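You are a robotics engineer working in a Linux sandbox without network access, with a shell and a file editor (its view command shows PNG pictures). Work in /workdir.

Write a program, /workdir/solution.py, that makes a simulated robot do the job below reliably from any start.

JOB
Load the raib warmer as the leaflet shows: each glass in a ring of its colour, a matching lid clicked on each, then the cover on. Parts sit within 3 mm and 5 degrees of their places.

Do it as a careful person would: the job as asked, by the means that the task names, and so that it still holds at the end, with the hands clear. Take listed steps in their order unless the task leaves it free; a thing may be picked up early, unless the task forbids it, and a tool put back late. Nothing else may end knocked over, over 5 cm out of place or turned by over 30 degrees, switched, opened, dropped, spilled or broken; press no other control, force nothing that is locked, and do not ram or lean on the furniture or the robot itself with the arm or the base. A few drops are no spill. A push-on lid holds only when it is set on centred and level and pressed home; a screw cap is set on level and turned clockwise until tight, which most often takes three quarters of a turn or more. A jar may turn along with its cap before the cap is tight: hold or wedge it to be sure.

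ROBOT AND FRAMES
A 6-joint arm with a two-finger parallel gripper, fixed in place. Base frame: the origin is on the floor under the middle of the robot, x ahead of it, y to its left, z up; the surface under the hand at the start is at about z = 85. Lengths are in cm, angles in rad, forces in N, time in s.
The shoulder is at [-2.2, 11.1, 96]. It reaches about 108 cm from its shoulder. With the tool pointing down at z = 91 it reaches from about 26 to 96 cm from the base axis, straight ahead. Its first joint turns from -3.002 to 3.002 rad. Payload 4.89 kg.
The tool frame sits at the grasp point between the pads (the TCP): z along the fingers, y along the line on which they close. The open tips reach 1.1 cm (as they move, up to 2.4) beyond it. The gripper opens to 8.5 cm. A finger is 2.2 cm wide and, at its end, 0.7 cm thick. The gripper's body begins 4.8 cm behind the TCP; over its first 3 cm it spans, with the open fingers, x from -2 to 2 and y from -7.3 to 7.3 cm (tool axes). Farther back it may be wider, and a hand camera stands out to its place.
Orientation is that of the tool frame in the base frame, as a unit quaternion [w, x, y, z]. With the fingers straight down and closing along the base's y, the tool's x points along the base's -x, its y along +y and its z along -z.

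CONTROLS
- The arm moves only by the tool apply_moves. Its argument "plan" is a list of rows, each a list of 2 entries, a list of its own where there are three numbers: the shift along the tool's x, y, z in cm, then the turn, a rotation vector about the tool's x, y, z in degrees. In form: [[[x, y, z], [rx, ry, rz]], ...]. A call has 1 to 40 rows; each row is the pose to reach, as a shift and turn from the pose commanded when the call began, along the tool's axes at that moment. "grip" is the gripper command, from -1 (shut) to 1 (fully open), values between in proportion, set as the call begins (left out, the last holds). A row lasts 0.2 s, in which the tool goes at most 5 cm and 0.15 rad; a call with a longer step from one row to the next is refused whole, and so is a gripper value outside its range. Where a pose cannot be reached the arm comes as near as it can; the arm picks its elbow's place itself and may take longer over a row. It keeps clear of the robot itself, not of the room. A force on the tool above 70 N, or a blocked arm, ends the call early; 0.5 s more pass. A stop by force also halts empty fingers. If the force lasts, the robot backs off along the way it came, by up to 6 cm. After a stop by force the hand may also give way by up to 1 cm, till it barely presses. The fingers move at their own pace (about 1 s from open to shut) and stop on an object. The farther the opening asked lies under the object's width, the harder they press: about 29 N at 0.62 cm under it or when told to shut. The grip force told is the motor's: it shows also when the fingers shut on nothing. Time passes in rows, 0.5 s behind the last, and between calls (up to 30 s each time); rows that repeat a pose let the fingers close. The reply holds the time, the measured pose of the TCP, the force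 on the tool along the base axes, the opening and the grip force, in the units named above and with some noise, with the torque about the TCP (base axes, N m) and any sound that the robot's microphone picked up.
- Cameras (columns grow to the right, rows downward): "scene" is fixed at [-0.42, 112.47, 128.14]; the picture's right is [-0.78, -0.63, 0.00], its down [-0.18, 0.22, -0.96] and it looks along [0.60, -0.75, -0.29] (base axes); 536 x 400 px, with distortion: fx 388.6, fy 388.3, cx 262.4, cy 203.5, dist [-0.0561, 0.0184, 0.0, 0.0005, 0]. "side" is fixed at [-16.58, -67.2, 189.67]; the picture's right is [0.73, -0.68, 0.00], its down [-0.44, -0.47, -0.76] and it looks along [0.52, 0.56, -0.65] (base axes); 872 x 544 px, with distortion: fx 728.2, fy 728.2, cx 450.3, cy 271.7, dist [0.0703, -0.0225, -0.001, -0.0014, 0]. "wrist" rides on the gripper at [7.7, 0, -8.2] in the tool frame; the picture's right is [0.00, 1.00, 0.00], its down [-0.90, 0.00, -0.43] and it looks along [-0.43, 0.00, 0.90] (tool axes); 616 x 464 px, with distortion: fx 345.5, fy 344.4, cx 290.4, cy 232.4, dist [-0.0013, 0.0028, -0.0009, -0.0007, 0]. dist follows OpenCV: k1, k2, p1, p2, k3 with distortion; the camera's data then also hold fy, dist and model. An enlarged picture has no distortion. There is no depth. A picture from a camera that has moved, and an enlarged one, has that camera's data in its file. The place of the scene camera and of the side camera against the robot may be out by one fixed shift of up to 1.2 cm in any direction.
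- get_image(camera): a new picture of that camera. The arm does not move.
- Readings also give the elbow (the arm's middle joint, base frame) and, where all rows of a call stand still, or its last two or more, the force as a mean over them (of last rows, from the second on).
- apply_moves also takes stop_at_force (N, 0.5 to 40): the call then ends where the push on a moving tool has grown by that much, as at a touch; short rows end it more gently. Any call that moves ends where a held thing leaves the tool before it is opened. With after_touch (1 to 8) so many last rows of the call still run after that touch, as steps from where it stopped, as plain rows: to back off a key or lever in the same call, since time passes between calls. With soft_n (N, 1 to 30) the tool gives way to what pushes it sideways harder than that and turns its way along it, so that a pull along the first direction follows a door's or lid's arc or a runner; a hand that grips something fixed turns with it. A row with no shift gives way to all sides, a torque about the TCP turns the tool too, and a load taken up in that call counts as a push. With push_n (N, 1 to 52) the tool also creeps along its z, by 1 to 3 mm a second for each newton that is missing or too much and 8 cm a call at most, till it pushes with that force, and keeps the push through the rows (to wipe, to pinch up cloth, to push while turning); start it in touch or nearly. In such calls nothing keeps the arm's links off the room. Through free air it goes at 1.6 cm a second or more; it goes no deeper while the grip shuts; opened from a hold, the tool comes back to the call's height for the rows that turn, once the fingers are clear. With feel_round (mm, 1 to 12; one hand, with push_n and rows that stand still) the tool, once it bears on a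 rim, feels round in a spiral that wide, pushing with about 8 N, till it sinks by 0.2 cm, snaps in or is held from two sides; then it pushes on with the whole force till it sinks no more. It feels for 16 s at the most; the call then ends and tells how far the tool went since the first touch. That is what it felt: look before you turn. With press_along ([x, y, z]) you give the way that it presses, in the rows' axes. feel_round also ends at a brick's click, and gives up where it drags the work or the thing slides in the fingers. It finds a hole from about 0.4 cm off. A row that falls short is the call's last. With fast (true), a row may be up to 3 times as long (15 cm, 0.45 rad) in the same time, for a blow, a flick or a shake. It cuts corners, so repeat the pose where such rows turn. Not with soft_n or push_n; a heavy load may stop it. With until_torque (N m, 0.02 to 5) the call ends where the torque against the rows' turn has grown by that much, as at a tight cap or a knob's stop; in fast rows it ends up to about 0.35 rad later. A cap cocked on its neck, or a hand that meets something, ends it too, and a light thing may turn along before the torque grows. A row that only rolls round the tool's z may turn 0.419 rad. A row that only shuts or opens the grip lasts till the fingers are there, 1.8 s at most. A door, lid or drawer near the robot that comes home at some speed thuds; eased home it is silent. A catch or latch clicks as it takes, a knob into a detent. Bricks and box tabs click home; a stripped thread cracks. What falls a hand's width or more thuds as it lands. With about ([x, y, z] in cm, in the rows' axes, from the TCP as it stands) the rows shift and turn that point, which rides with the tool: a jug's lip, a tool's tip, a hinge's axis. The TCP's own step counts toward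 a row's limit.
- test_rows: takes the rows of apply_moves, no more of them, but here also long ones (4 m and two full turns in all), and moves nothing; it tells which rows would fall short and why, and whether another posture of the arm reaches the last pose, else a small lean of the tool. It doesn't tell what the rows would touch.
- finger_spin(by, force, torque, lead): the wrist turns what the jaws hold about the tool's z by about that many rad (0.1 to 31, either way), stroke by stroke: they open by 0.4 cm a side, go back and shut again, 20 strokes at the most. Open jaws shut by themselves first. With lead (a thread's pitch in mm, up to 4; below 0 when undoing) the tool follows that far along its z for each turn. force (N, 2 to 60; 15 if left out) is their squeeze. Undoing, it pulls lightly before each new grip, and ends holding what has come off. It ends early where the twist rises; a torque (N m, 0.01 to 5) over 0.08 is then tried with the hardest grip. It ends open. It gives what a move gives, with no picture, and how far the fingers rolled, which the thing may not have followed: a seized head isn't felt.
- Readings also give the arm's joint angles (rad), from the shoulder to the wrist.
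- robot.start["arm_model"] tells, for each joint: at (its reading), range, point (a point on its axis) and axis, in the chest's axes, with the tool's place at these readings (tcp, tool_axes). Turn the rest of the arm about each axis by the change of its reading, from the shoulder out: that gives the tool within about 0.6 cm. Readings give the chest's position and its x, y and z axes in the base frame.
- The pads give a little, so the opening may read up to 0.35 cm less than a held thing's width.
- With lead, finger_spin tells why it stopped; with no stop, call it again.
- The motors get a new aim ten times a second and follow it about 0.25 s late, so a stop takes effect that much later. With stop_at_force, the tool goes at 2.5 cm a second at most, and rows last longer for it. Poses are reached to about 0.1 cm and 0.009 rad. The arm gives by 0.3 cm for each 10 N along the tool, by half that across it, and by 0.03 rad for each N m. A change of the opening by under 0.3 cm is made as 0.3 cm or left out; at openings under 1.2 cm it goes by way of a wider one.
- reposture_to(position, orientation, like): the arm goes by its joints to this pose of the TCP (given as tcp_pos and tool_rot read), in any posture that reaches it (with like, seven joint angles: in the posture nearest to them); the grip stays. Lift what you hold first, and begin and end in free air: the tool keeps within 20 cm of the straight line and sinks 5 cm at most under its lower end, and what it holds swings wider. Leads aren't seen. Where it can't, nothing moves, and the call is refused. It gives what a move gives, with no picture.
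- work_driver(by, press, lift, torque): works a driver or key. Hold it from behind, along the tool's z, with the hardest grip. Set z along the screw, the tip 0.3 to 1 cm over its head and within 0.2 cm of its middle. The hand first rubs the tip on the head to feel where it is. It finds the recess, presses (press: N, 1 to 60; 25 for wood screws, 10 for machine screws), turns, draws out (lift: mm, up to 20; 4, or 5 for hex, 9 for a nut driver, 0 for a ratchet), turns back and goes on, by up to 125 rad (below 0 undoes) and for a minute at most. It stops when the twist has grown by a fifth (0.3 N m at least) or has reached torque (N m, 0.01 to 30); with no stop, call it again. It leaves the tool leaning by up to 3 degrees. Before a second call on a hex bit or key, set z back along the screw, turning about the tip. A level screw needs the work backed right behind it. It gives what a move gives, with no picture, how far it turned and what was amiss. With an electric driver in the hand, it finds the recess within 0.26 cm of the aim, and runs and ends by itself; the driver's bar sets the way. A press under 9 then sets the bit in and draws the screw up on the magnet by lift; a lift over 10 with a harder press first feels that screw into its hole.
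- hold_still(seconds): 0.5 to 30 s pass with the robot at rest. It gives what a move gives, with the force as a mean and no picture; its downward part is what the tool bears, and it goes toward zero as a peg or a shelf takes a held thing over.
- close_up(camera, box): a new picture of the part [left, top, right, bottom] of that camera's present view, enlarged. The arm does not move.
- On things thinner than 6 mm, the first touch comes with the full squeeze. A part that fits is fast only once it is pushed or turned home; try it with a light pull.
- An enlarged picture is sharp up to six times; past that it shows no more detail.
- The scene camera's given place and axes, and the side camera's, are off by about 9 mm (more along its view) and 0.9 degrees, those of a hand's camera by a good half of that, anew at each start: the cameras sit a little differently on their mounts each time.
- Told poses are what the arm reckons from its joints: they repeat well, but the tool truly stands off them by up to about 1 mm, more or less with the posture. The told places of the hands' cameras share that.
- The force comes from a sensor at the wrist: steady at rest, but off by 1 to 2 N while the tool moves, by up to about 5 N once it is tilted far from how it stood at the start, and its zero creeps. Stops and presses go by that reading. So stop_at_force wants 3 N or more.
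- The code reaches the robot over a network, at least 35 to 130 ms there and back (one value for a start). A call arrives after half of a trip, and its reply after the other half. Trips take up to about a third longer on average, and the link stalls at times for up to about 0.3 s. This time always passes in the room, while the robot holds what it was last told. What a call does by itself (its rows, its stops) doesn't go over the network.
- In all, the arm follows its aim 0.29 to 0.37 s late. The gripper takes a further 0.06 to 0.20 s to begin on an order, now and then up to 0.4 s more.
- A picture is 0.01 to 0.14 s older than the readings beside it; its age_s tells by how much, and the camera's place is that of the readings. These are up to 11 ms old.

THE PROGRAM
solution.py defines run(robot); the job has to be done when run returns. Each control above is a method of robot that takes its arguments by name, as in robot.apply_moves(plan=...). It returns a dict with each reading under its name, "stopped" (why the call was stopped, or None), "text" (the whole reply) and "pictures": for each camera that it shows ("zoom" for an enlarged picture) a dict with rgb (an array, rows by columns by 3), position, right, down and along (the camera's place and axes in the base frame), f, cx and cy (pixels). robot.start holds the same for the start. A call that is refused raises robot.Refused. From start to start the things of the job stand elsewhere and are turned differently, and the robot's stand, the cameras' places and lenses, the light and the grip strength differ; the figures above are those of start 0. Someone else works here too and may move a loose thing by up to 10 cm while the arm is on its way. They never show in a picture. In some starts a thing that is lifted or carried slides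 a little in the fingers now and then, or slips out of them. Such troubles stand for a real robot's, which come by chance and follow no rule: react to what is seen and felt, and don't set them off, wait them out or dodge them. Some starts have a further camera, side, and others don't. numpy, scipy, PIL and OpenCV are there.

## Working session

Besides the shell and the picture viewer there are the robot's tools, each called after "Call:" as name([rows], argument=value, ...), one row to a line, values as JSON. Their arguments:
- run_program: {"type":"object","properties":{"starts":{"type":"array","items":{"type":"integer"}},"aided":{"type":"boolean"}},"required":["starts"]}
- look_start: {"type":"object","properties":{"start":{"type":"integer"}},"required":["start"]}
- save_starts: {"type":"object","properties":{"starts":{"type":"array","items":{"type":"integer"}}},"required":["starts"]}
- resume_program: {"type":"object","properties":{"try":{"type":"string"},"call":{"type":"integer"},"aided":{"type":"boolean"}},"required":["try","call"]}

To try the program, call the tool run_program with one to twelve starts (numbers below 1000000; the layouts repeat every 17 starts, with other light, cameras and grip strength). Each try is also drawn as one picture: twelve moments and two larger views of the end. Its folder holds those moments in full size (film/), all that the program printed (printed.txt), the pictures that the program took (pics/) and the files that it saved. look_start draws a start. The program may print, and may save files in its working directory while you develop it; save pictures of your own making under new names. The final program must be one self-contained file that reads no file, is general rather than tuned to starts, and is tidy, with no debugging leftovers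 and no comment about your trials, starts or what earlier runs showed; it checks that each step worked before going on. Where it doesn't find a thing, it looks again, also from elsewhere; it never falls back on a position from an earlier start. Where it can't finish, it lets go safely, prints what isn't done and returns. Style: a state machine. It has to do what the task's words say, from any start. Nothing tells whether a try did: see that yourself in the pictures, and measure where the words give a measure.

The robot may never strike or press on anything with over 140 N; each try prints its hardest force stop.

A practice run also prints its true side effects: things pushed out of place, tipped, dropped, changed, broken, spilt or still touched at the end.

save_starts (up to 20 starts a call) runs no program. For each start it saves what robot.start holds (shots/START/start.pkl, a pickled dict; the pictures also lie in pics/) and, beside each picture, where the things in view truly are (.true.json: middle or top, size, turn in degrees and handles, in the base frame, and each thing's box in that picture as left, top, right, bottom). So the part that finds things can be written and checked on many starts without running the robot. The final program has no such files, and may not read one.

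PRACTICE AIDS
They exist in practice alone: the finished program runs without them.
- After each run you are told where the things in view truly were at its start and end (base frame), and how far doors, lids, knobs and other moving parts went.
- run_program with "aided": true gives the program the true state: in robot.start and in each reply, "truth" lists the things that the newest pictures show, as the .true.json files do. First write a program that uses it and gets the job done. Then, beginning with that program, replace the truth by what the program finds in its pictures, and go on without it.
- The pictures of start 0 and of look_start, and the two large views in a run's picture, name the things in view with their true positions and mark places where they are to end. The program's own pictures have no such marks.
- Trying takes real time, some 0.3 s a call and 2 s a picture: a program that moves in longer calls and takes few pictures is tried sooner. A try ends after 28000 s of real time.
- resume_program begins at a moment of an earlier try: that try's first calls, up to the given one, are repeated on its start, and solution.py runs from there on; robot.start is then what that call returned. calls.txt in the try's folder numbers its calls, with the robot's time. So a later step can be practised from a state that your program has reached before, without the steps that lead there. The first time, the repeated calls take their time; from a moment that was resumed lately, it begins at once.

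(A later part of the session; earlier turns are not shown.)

```bash
cd /workdir; cat > summ2.py <<'E'
import pickle, json, glob, numpy as np, cv2
for s in range(17):
    th={}
    for f in glob.glob(f'shots/{s}/pics/*.true.json'):
        for t in json.load(open(f))['things']:
            th[(t['name'],tuple(t['centre']))]=t
    for t in th.values():
        if t['tilt']!=0 or set(t)-{'name','centre','size','yaw','tilt','foot_top_z','box'}:
            print(s,{k:v for k,v in t.items() if k!='box'})
E
python3 summ2.py
python3 - <<'E'
import cv2, numpy as np
ims=[cv2.imread(f'/workdir/shots/{s}/pics/000_side.png') for s in range(17)]
for k in range(0,16,4):
    cv2.imwrite(f'/workdir/pics/side_{k}.png',np.vstack([np.hstack(ims[k+1:k+3]),np.hstack(ims[k+3:k+5])]))
E
```

```text
1 {'name': 'pink lid', 'centre': [74.2, 38.4, 86.7], 'size': [5.0, 5.0, 1.3], 'yaw': 161.0, 'tilt': 28, 'foot_top_z': [84.7, 88.8]}
2 {'name': 'green raib glass', 'centre': [87.4, -24.8, 87.3], 'size': [4.6, 4.6, 6.2], 'yaw': -92.0, 'tilt': 90, 'foot_top_z': [84.1, 90.4]}
2 {'name': 'green lid', 'centre': [68.3, 64.0, 86.7], 'size': [5.0, 5.0, 1.3], 'yaw': -58.0, 'tilt': 26, 'foot_top_z': [84.6, 88.8]}
4 {'name': 'pink lid', 'centre': [76.9, 74.2, 86.6], 'size': [5.0, 5.0, 1.3], 'yaw': -77.0, 'tilt': 24, 'foot_top_z': [84.8, 88.4]}
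5 {'name': 'pink lid', 'centre': [26.8, 82.4, 86.5], 'size': [5.0, 5.0, 1.3], 'yaw': -131.0, 'tilt': 23, 'foot_top_z': [84.9, 88.2]}
5 {'name': 'green lid', 'centre': [75.5, 3.8, 86.5], 'size': [5.0, 5.0, 1.3], 'yaw': 72.0, 'tilt': 21, 'foot_top_z': [84.7, 88.3]}
6 {'name': 'pink raib glass', 'centre': [51.3, -18.9, 87.3], 'size': [4.6, 4.6, 6.2], 'yaw': -91.0, 'tilt': 90, 'foot_top_z': [84.1, 90.4]}
6 {'name': 'green raib glass', 'centre': [87.5, -15.7, 87.3], 'size': [4.6, 4.6, 6.2], 'yaw': 91.0, 'tilt': 90, 'foot_top_z': [84.6, 90.0]}
6 {'name': 'white lid', 'centre': [61.3, 74.9, 86.4], 'size': [5.0, 5.0, 1.3], 'yaw': -77.0, 'tilt': 19, 'foot_top_z': [84.8, 88.0]}
7 {'name': 'pink raib glass', 'centre': [81.8, -5.1, 87.3], 'size': [4.6, 4.6, 6.2], 'yaw': -90.0, 'tilt': 90, 'foot_top_z': [84.1, 90.4]}
7 {'name': 'green lid', 'centre': [51.0, -17.9, 86.4], 'size': [5.0, 5.0, 1.3], 'yaw': 129.0, 'tilt': 20, 'foot_top_z': [84.6, 88.3]}
8 {'name': 'green raib glass', 'centre': [81.5, -32.9, 87.3], 'size': [4.6, 4.6, 6.2], 'yaw': -87.0, 'tilt': 90, 'foot_top_z': [84.1, 90.4]}
9 {'name': 'pink lid', 'centre': [51.9, -15.7, 86.8], 'size': [5.0, 5.0, 1.3], 'yaw': -21.0, 'tilt': 30, 'foot_top_z': [84.6, 88.9]}
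10 {'name': 'green raib glass', 'centre': [87.5, -19.7, 87.3], 'size': [4.6, 4.6, 6.2], 'yaw': -93.0, 'tilt': 90, 'foot_top_z': [84.1, 90.4]}
10 {'name': 'white lid', 'centre': [61.1, 70.4, 86.3], 'size': [5.0, 5.0, 1.3], 'yaw': -164.0, 'tilt': 16, 'foot_top_z': [84.8, 87.8]}
10 {'name': 'pink lid', 'centre': [56.7, -12.3, 86.7], 'size': [5.0, 5.0, 1.3], 'yaw': 40.0, 'tilt': 25, 'foot_top_z': [84.6, 88.8]}
10 {'name': 'green lid', 'centre': [55.2, -20.8, 86.3], 'size': [5.0, 5.0, 1.3], 'yaw': 166.0, 'tilt': 16, 'foot_top_z': [84.8, 87.8]}
11 {'name': 'green lid', 'centre': [75.4, 74.5, 86.5], 'size': [5.0, 5.0, 1.3], 'yaw': 98.0, 'tilt': 21, 'foot_top_z': [84.9, 88.2]}
11 {'name': 'green lid', 'centre': [56.4, 7.7, 86.6], 'size': [5.0, 5.0, 1.3], 'yaw': -58.0, 'tilt': 24, 'foot_top_z': [84.6, 88.6]}
11 {'name': 'pink lid', 'centre': [57.5, -19.8, 86.5], 'size': [5.0, 5.0, 1.3], 'yaw': 21.0, 'tilt': 21, 'foot_top_z': [84.7, 88.2]}
12 {'name': 'pink raib glass', 'centre': [82.2, -19.4, 87.3], 'size': [4.6, 4.6, 6.2], 'yaw': -94.0, 'tilt': 90, 'foot_top_z': [84.2, 90.4]}
13 {'name': 'pink lid', 'centre': [61.7, 1.5, 86.7], 'size': [5.0, 5.0, 1.3], 'yaw': 112.0, 'tilt': 26, 'foot_top_z': [84.6, 88.8]}
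14 {'name': 'pink raib glass', 'centre': [56.6, -33.2, 87.3], 'size': [4.6, 4.6, 6.2], 'yaw': 90.0, 'tilt': 90, 'foot_top_z': [84.6, 90.0]}
14 {'name': 'pink raib glass', 'centre': [91.7, -25.9, 87.3], 'size': [4.6, 4.6, 6.2], 'yaw': -94.0, 'tilt': 90, 'foot_top_z': [84.1, 90.4]}
```

View /workdir/pics/side_0.png

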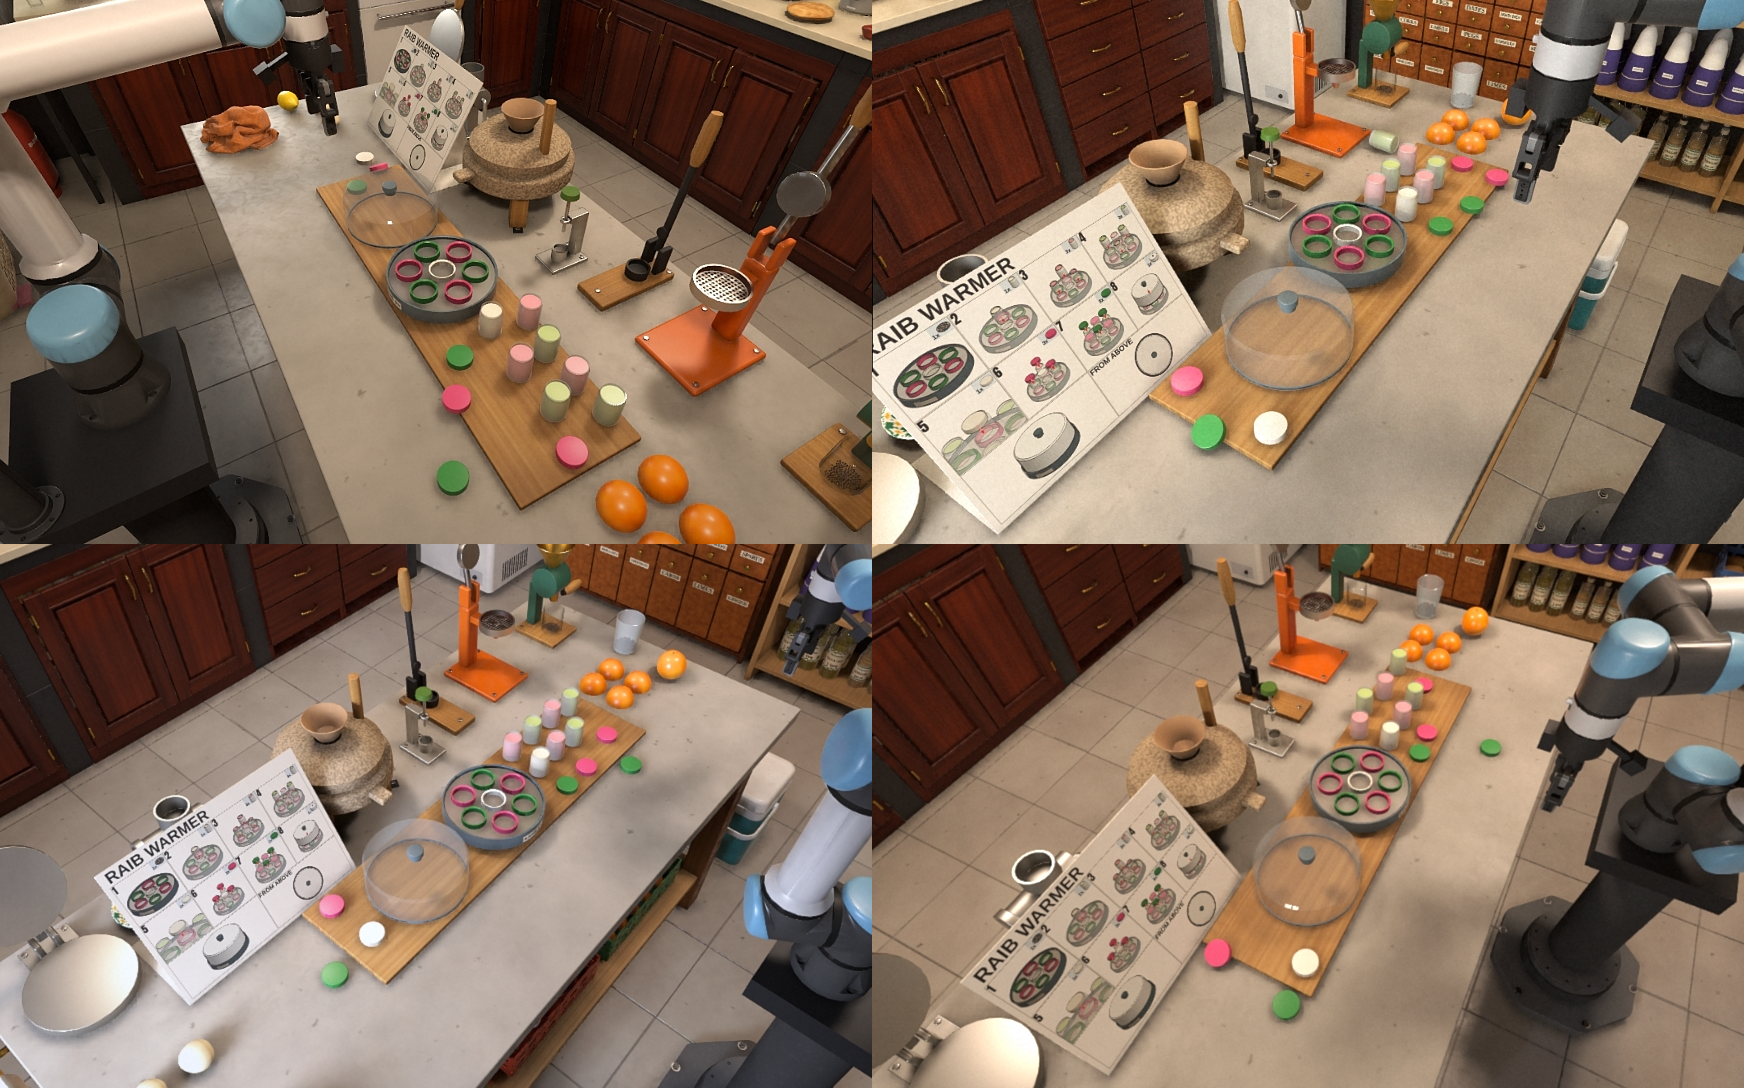

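View /workdir/pics/side_4.png

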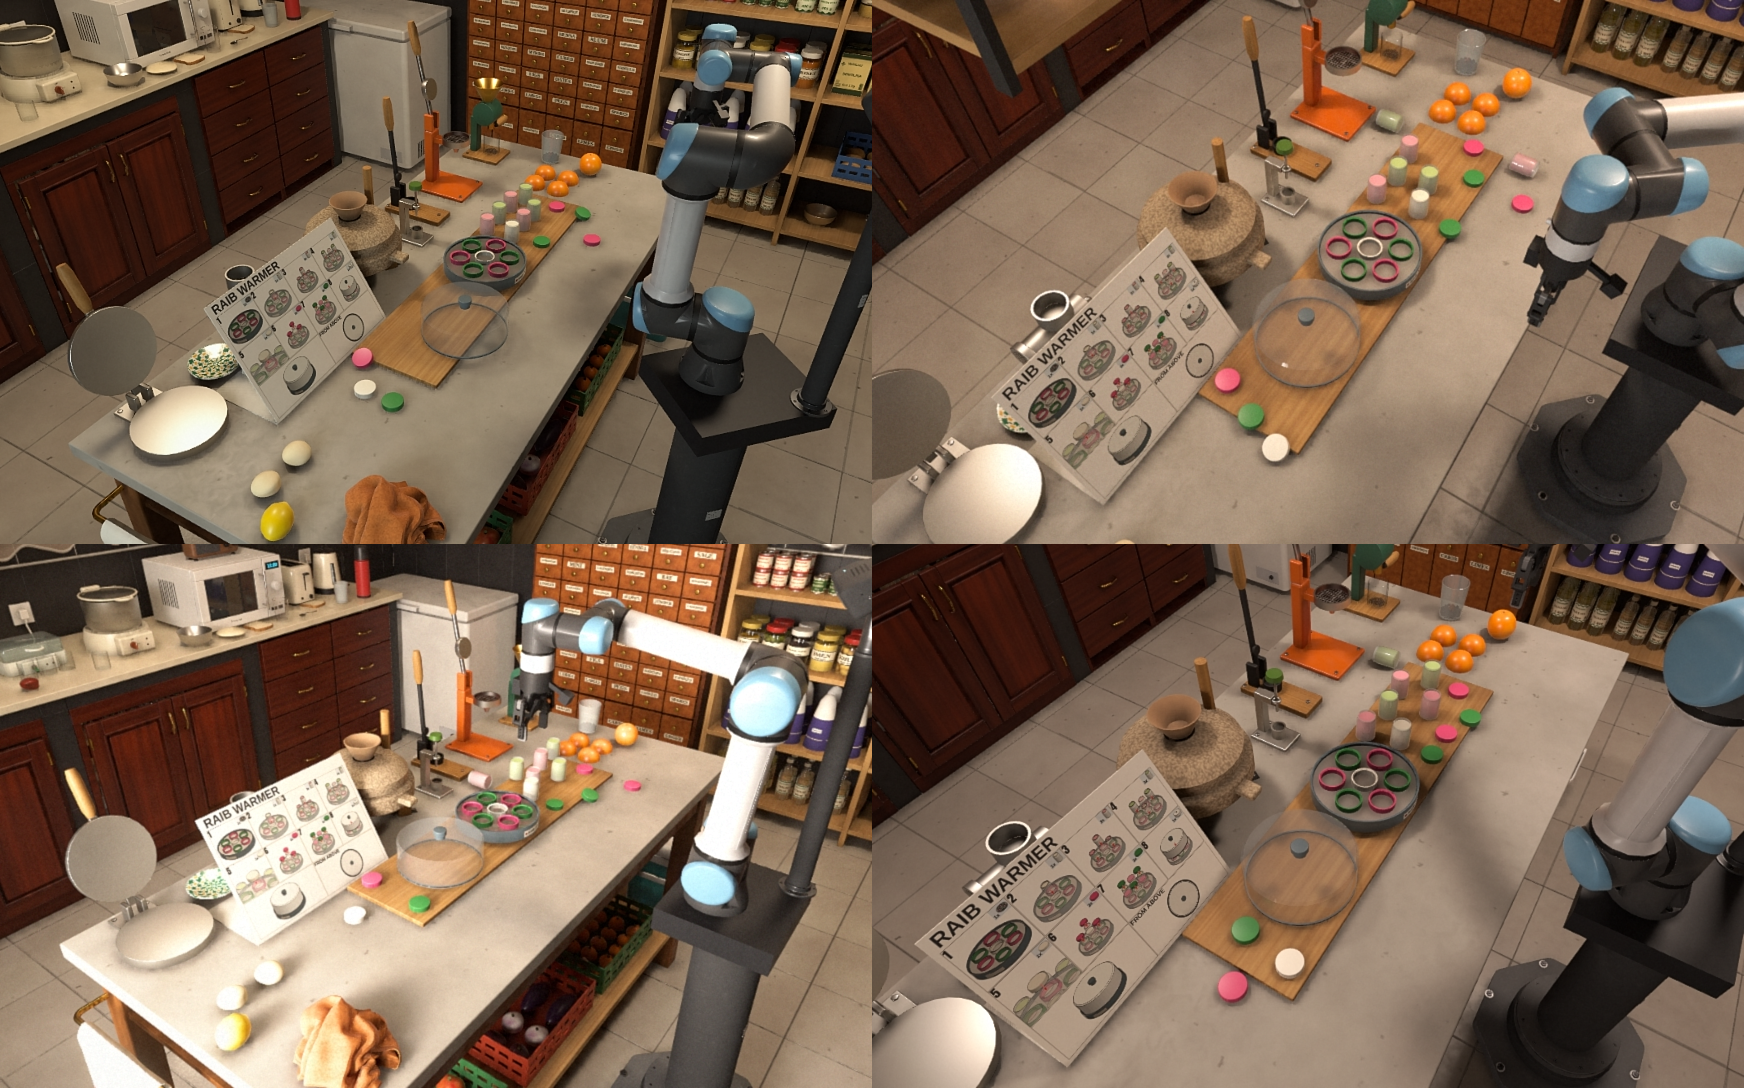

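View /workdir/pics/side_8.png

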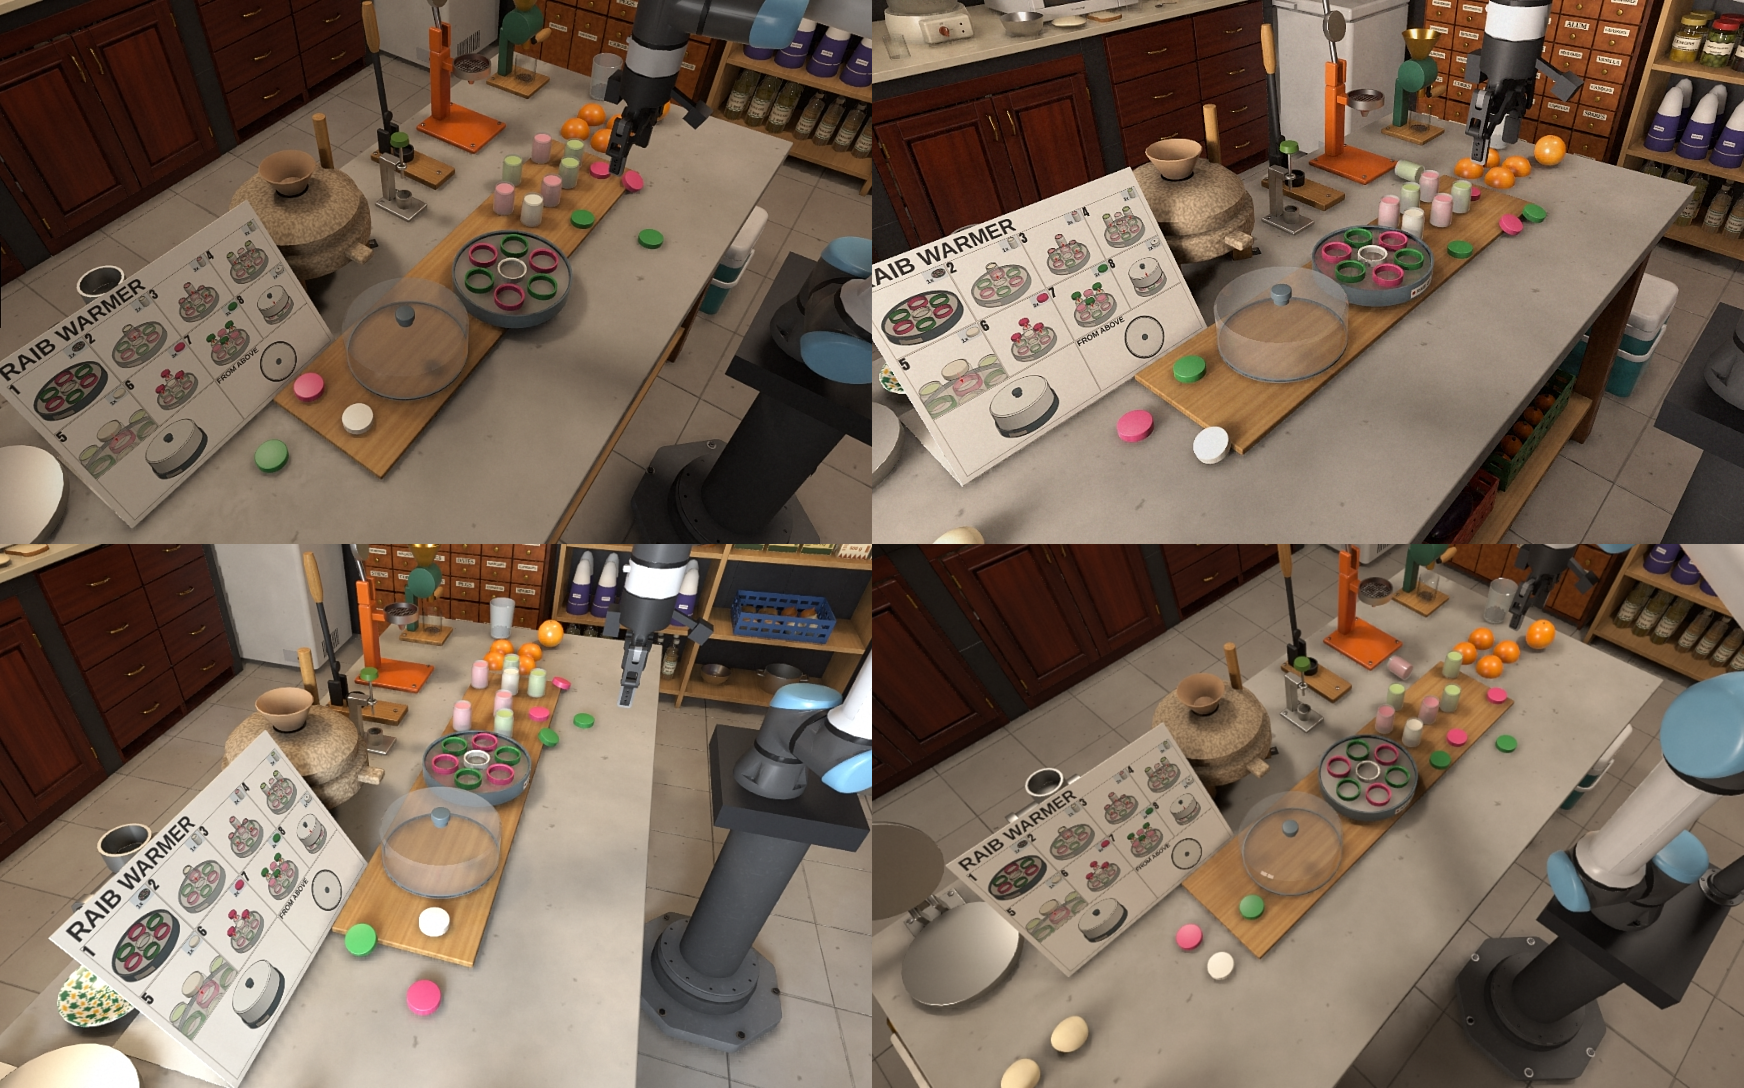

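View /workdir/pics/side_12.png

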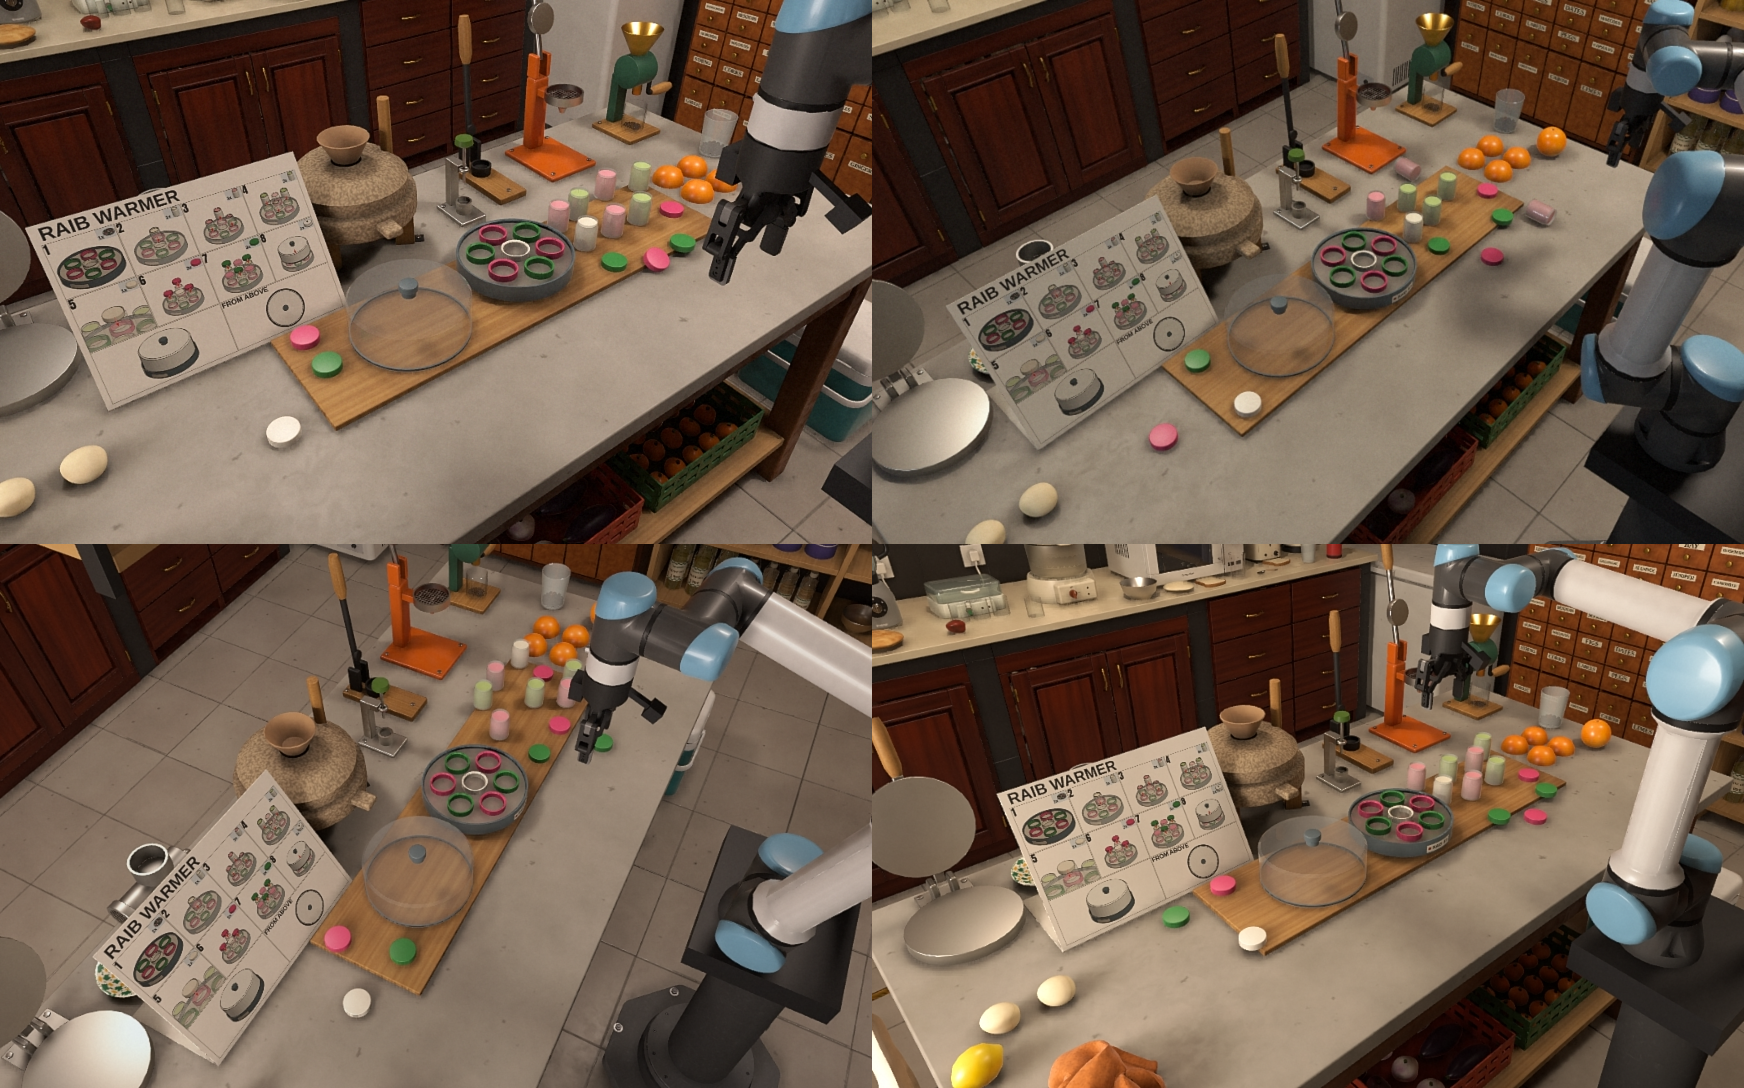

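```bash
cd /workdir; cat > base.py <<'E'
import numpy as np, cv2, time, pickle
from scipy.spatial.transform import Rotation as Rot, Slerp

def quat_R(q):
    return Rot.from_quat([q[1], q[2], q[3], q[0]]).as_matrix()
DOWN = np.array([[-1., 0, 0], [0, 1, 0], [0, 0, -1]])
def Rz(a):
    return Rot.from_euler('z', a, degrees=True).as_matrix()
def Ry(a):
    return Rot.from_euler('y', a, degrees=True).as_matrix()
def Rx(a):
    return Rot.from_euler('x', a, degrees=True).as_matrix()
class Arm:
    def __init__(s, robot):
        s.r = robot; s.last = robot.start
        s.p = np.array(s.last['tcp_pos'], float); s.R = quat_R(s.last['tool_rot'])
    def rows(s, p, R, step=4.0, turn=0.12):
        d = s.R.T @ (np.array(p) - s.p); rv = Rot.from_matrix(s.R.T @ R).as_rotvec()
        n = max(1, int(np.ceil(max(np.linalg.norm(d) / step, np.linalg.norm(rv) / turn))))
        return [[list(d * k / n), list(np.degrees(rv) * k / n)] for k in range(1, n + 1)]
    def go(s, p, R=None, step=4.0, hold=0, **kw):
        R = s.R if R is None else R
        rows = s.rows(p, R, step)
        rows += [rows[-1]] * hold
        out = s.r.apply_moves(plan=rows, **kw)
        s.last = out
        if out['stopped']:
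            s.p = np.array(out['tcp_pos'], float); s.R = quat_R(out['tool_rot'])
        else:
            s.p = np.array(p, float); s.R = R
        return out
    def grip(s, g):
        s.last = s.r.apply_moves(plan=[[[0, 0, 0], [0, 0, 0]]], grip=g)
        return s.last
def brief(o):
    return {k: v for k, v in o.items() if k not in ('pictures', 'text', 'truth', 'chest axes', 'chest position')}
E
cat base.py > solution.py; cat >> solution.py <<'E'
def run(robot):
    a = Arm(robot)
    for box in ([0,160,340,500],[0,230,170,400],[120,190,290,360],[0,330,170,500],[100,290,270,460], [200,170,340,370]):
        o = robot.close_up(camera='side', box=box)
    print(o['text']); print({k:(v if k!='rgb' else v.shape) for k,v in o['pictures']['zoom'].items()})
    t=time.time()
    o = a.go([60, 21.5, 110], DOWN)
    print(o['text'], list(o['pictures']), brief(o))
    o = robot.get_image(camera='wrist'); print(o['text'])
    o = a.go([62, 21.5, 108], Ry(25.5) @ DOWN)
    o = robot.get_image(camera='wrist'); print(o['text'])
    o = robot.close_up(camera='wrist', box=[140,80,440,380])
    o = a.go([62, -5, 108], Ry(25.5) @ DOWN)
    o = robot.get_image(camera='wrist'); print(o['text'])
    o = a.go([75, -10, 108], DOWN)
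    o = robot.get_image(camera='wrist'); print(o['text'])
    o = a.go([62, 47, 108],  DOWN)
    o = robot.get_image(camera='wrist'); print(o['text'])
    o = a.go([62, 68, 108],  DOWN)
    o = robot.get_image(camera='wrist'); print(o['text'])
    o = a.go([62, 70, 112],  Ry(-25) @ DOWN)
    o = robot.get_image(camera='wrist'); print(o['text'])
    o = robot.close_up(camera='wrist', box=[100,60,500,400])
E
```

```text
(no output)
```

Call:
run_program(starts=[10], aided=true)

```text
start 10: the program ran to its end; ended at 19 s after 22 calls; force stops 0; side effects: none; picture: runs/002_start10/film.png
truly, at the start (base frame, cm): raib warmer middle [69.2, 21.5, 88.5], turned -90.0 degrees; white raib glass middle [70.5, 5.4, 89.3], turned -34.0 degrees; pink raib glass middle [77.4, 4.0, 89.3], turned -90.0 degrees; green raib glass middle [77.4, -4.0, 89.3], turned -90.0 degrees; pink raib glass middle [69.2, -4.0, 89.3], turned -90.0 degrees; green raib glass middle [69.2, -12.0, 89.3], turned -90.0 degrees; pink raib glass middle [77.4, -12.0, 89.3], turned -90.0 degrees; green raib glass middle [87.5, -19.7, 87.3], turned -93.0 degrees; warmer cover middle [69.2, 47.0, 91.2], turned -90.0 degrees; white lid middle [61.1, 70.4, 86.3], turned -164.0 degrees; pink lid middle [72.7, 74.6, 85.6], turned -116.0 degrees; green lid middle [74.8, 62.5, 86.8], turned 74.0 degrees; pink lid middle [56.7, -12.3, 86.7], turned 40.0 degrees; green lid middle [59.9, 3.9, 86.8], turned -99.0 degrees; pink lid middle [70.5, -19.0, 86.8], turned 153.0 degrees; green lid middle [55.2, -20.8, 86.3], turned 166.0 degrees
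truly, at the end (base frame, cm): raib warmer middle [69.2, 21.5, 88.5], turned -90.0 degrees; white raib glass middle [70.5, 5.4, 89.3], turned -34.0 degrees; pink raib glass middle [77.4, 4.0, 89.3], turned -90.0 degrees; green raib glass middle [77.4, -4.0, 89.3], turned -90.0 degrees; pink raib glass middle [69.2, -4.0, 89.3], turned -90.0 degrees; green raib glass middle [69.2, -12.0, 89.3], turned -90.0 degrees; pink raib glass middle [77.4, -12.0, 89.3], turned -90.0 degrees; green raib glass middle [87.5, -19.7, 87.3], turned -93.0 degrees; warmer cover middle [69.2, 47.0, 91.2], turned -90.0 degrees; white lid middle [61.1, 70.4, 86.3], turned -164.0 degrees; pink lid middle [72.7, 74.6, 85.6], turned -116.0 degrees; green lid middle [74.8, 62.5, 86.8], turned 74.0 degrees; pink lid middle [56.7, -12.3, 86.7], turned 40.0 degrees; green lid middle [59.9, 3.9, 86.8], turned -99.0 degrees; pink lid middle [70.5, -19.0, 86.8], turned 153.0 degrees; green lid middle [55.2, -20.8, 86.3], turned 166.0 degrees
2.74 times; it has an f, cx and cy of its own
{'position': array([ 10.15, 109.42, 157.71]), 'right': array([-0.7699, -0.6382,  0.    ]), 'down': array([-0.3543,  0.4274, -0.8317]), 'along': array([ 0.5308, -0.6404, -0.5552]), 'f': 1799.0, 'cx': 924.6, 'cy': 276.8, 'age_s': 0.033, 'rgb': (545, 872, 3)}
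clock: 2.8
tcp_pos: [59.98, 21.47, 109.99]
tool_rot: [-0.002, 0.0, 1.0, 0.001]
force: [0.2, -0.2, 0.0]
ft_torque: [0.01, 0.02, -0.01]
finger_gap: 8.51
gripper_force: 0.1
joint angles: [0.145, 0.178, 0.0, 1.485, 1.66, 1.569, 0.147]
elbow: [13.39, 1.8, 137.8]
joints allow a turn about the tool's z of: [2.793, -3.142]
chest position: [0.01, -0.01, 96.01]
chest axes: [[1.0, -0.0001, 0.0], [0.0001, 1.0, 0.0], [0.0, 0.0, 1.0]] [] {'stopped': None, 'clock': 2.8, 'tcp_pos': [59.98, 21.47, 109.99], 'tool_rot': [-0.002, 0.0, 1.0, 0.001], 'force': [0.2, -0.2, 0.0], 'ft_torque': [0.01, 0.02, -0.01], 'finger_gap': 8.51, 'gripper_force': 0.1, 'joint angles': [0.145, 0.178, 0.0, 1.485, 1.66, 1.569, 0.147], 'elbow': [13.39, 1.8, 137.8], "joints allow a turn about the tool's z of": [2.793, -3.142]}
taken
taken
taken
taken
taken
taken
taken
```

```bash
cd /workdir; ls runs/* runs/002_start10/pics; cat runs/002_start10/calls.txt; cat runs/002_start10/printed.txt | head -20
```

```text
runs/002_start10:
calls.txt
film
film.png
pics
printed.txt
solution.py

runs/002_start10/pics:
000_scene.json
000_scene.png
000_side.json
000_side.png
000_wrist.json
000_wrist.png
001_zoom.json
001_zoom.png
002_zoom.json
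002_zoom.png
003_zoom.json
003_zoom.png
004_zoom.json
004_zoom.png
005_zoom.json
005_zoom.png
006_zoom.json
006_zoom.png
008_wrist.json
008_wrist.png
010_wrist.json
010_wrist.png
011_zoom.json
011_zoom.png
014_wrist.json
014_wrist.png
016_wrist.json
016_wrist.png
019_wrist.json
019_wrist.png
021_wrist.json
021_wrist.png
023_wrist.json
023_wrist.png
024_zoom.json
024_zoom.png
1 0.1 s close_up
2 0.3 s close_up
3 0.5 s close_up
4 0.6 s close_up
5 0.8 s close_up
6 1.0 s close_up
7 2.8 s apply_moves
8 2.9 s get_image
9 4.5 s apply_moves
10 4.7 s get_image
11 4.8 s close_up
12 7.2 s apply_moves
13 7.3 s get_image
14 8.9 s apply_moves
15 9.1 s get_image
16 13.9 s apply_moves
17 14.0 s get_image
18 15.9 s apply_moves
19 16.1 s get_image
20 18.5 s apply_moves
21 18.7 s get_image
22 18.8 s close_up
2.74 times; it has an f, cx and cy of its own
{'position': array([ 10.15, 109.42, 157.71]), 'right': array([-0.7699, -0.6382,  0.    ]), 'down': array([-0.3543,  0.4274, -0.8317]), 'along': array([ 0.5308, -0.6404, -0.5552]), 'f': 1799.0, 'cx': 924.6, 'cy': 276.8, 'age_s': 0.033, 'rgb': (545, 872, 3)}
clock: 2.8
tcp_pos: [59.98, 21.47, 109.99]
tool_rot: [-0.002, 0.0, 1.0, 0.001]
force: [0.2, -0.2, 0.0]
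ft_torque: [0.01, 0.02, -0.01]
finger_gap: 8.51
gripper_force: 0.1
joint angles: [0.145, 0.178, 0.0, 1.485, 1.66, 1.569, 0.147]
elbow: [13.39, 1.8, 137.8]
joints allow a turn about the tool's z of: [2.793, -3.142]
chest position: [0.01, -0.01, 96.01]
chest axes: [[1.0, -0.0001, 0.0], [0.0001, 1.0, 0.0], [0.0, 0.0, 1.0]] [] {'stopped': None, 'clock': 2.8, 'tcp_pos': [59.98, 21.47, 109.99], 'tool_rot': [-0.002, 0.0, 1.0, 0.001], 'force': [0.2, -0.2, 0.0], 'ft_torque': [0.01, 0.02, -0.01], 'finger_gap': 8.51, 'gripper_force': 0.1, 'joint angles': [0.145, 0.178, 0.0, 1.485, 1.66, 1.569, 0.147], 'elbow': [13.39, 1.8, 137.8], "joints allow a turn about the tool's z of": [2.793, -3.142]}
taken
taken
taken
taken
taken
taken
```

View /workdir/runs/002_start10/film.png

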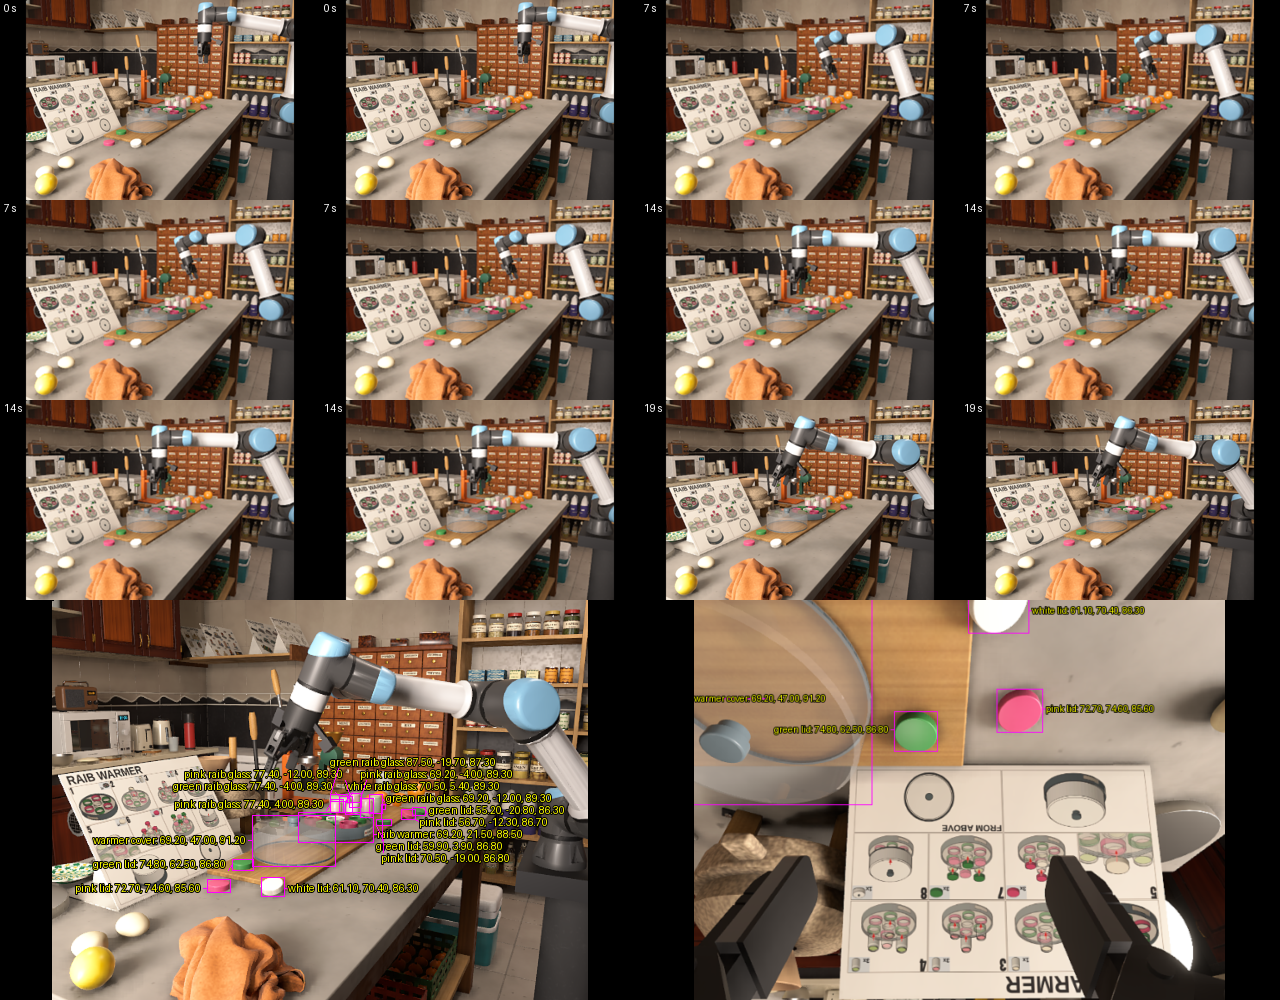

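```bash
cd /workdir/runs/002_start10/pics; python3 - <<'E'
import cv2, numpy as np
ims=[cv2.imread(f'00{k}_zoom.png') for k in range(1,7)]
print([i.shape for i in ims])
h=min(i.shape[0] for i in ims)
def pad(i): 
    o=np.zeros((545,872,3),np.uint8); o[:i.shape[0],:i.shape[1]]=i[:545,:872]; return o
cv2.imwrite('/workdir/pics/leaf.png',np.vstack([np.hstack([pad(ims[1]),pad(ims[2])]),np.hstack([pad(ims[3]),pad(ims[4])])]))
w=[cv2.imread(f'{k:03d}_wrist.png') for k in (8,10,14,16,19,21)]
cv2.imwrite('/workdir/pics/w.png',np.vstack([np.hstack(w[:3]),np.hstack(w[3:])]))
z=cv2.imread('024_zoom.png'); cv2.imwrite('/workdir/pics/z.png',cv2.rotate(z,cv2.ROTATE_180))
E
```

```text
[(545, 872, 3), (545, 872, 3), (545, 872, 3), (545, 872, 3), (545, 872, 3), (545, 872, 3)]
```

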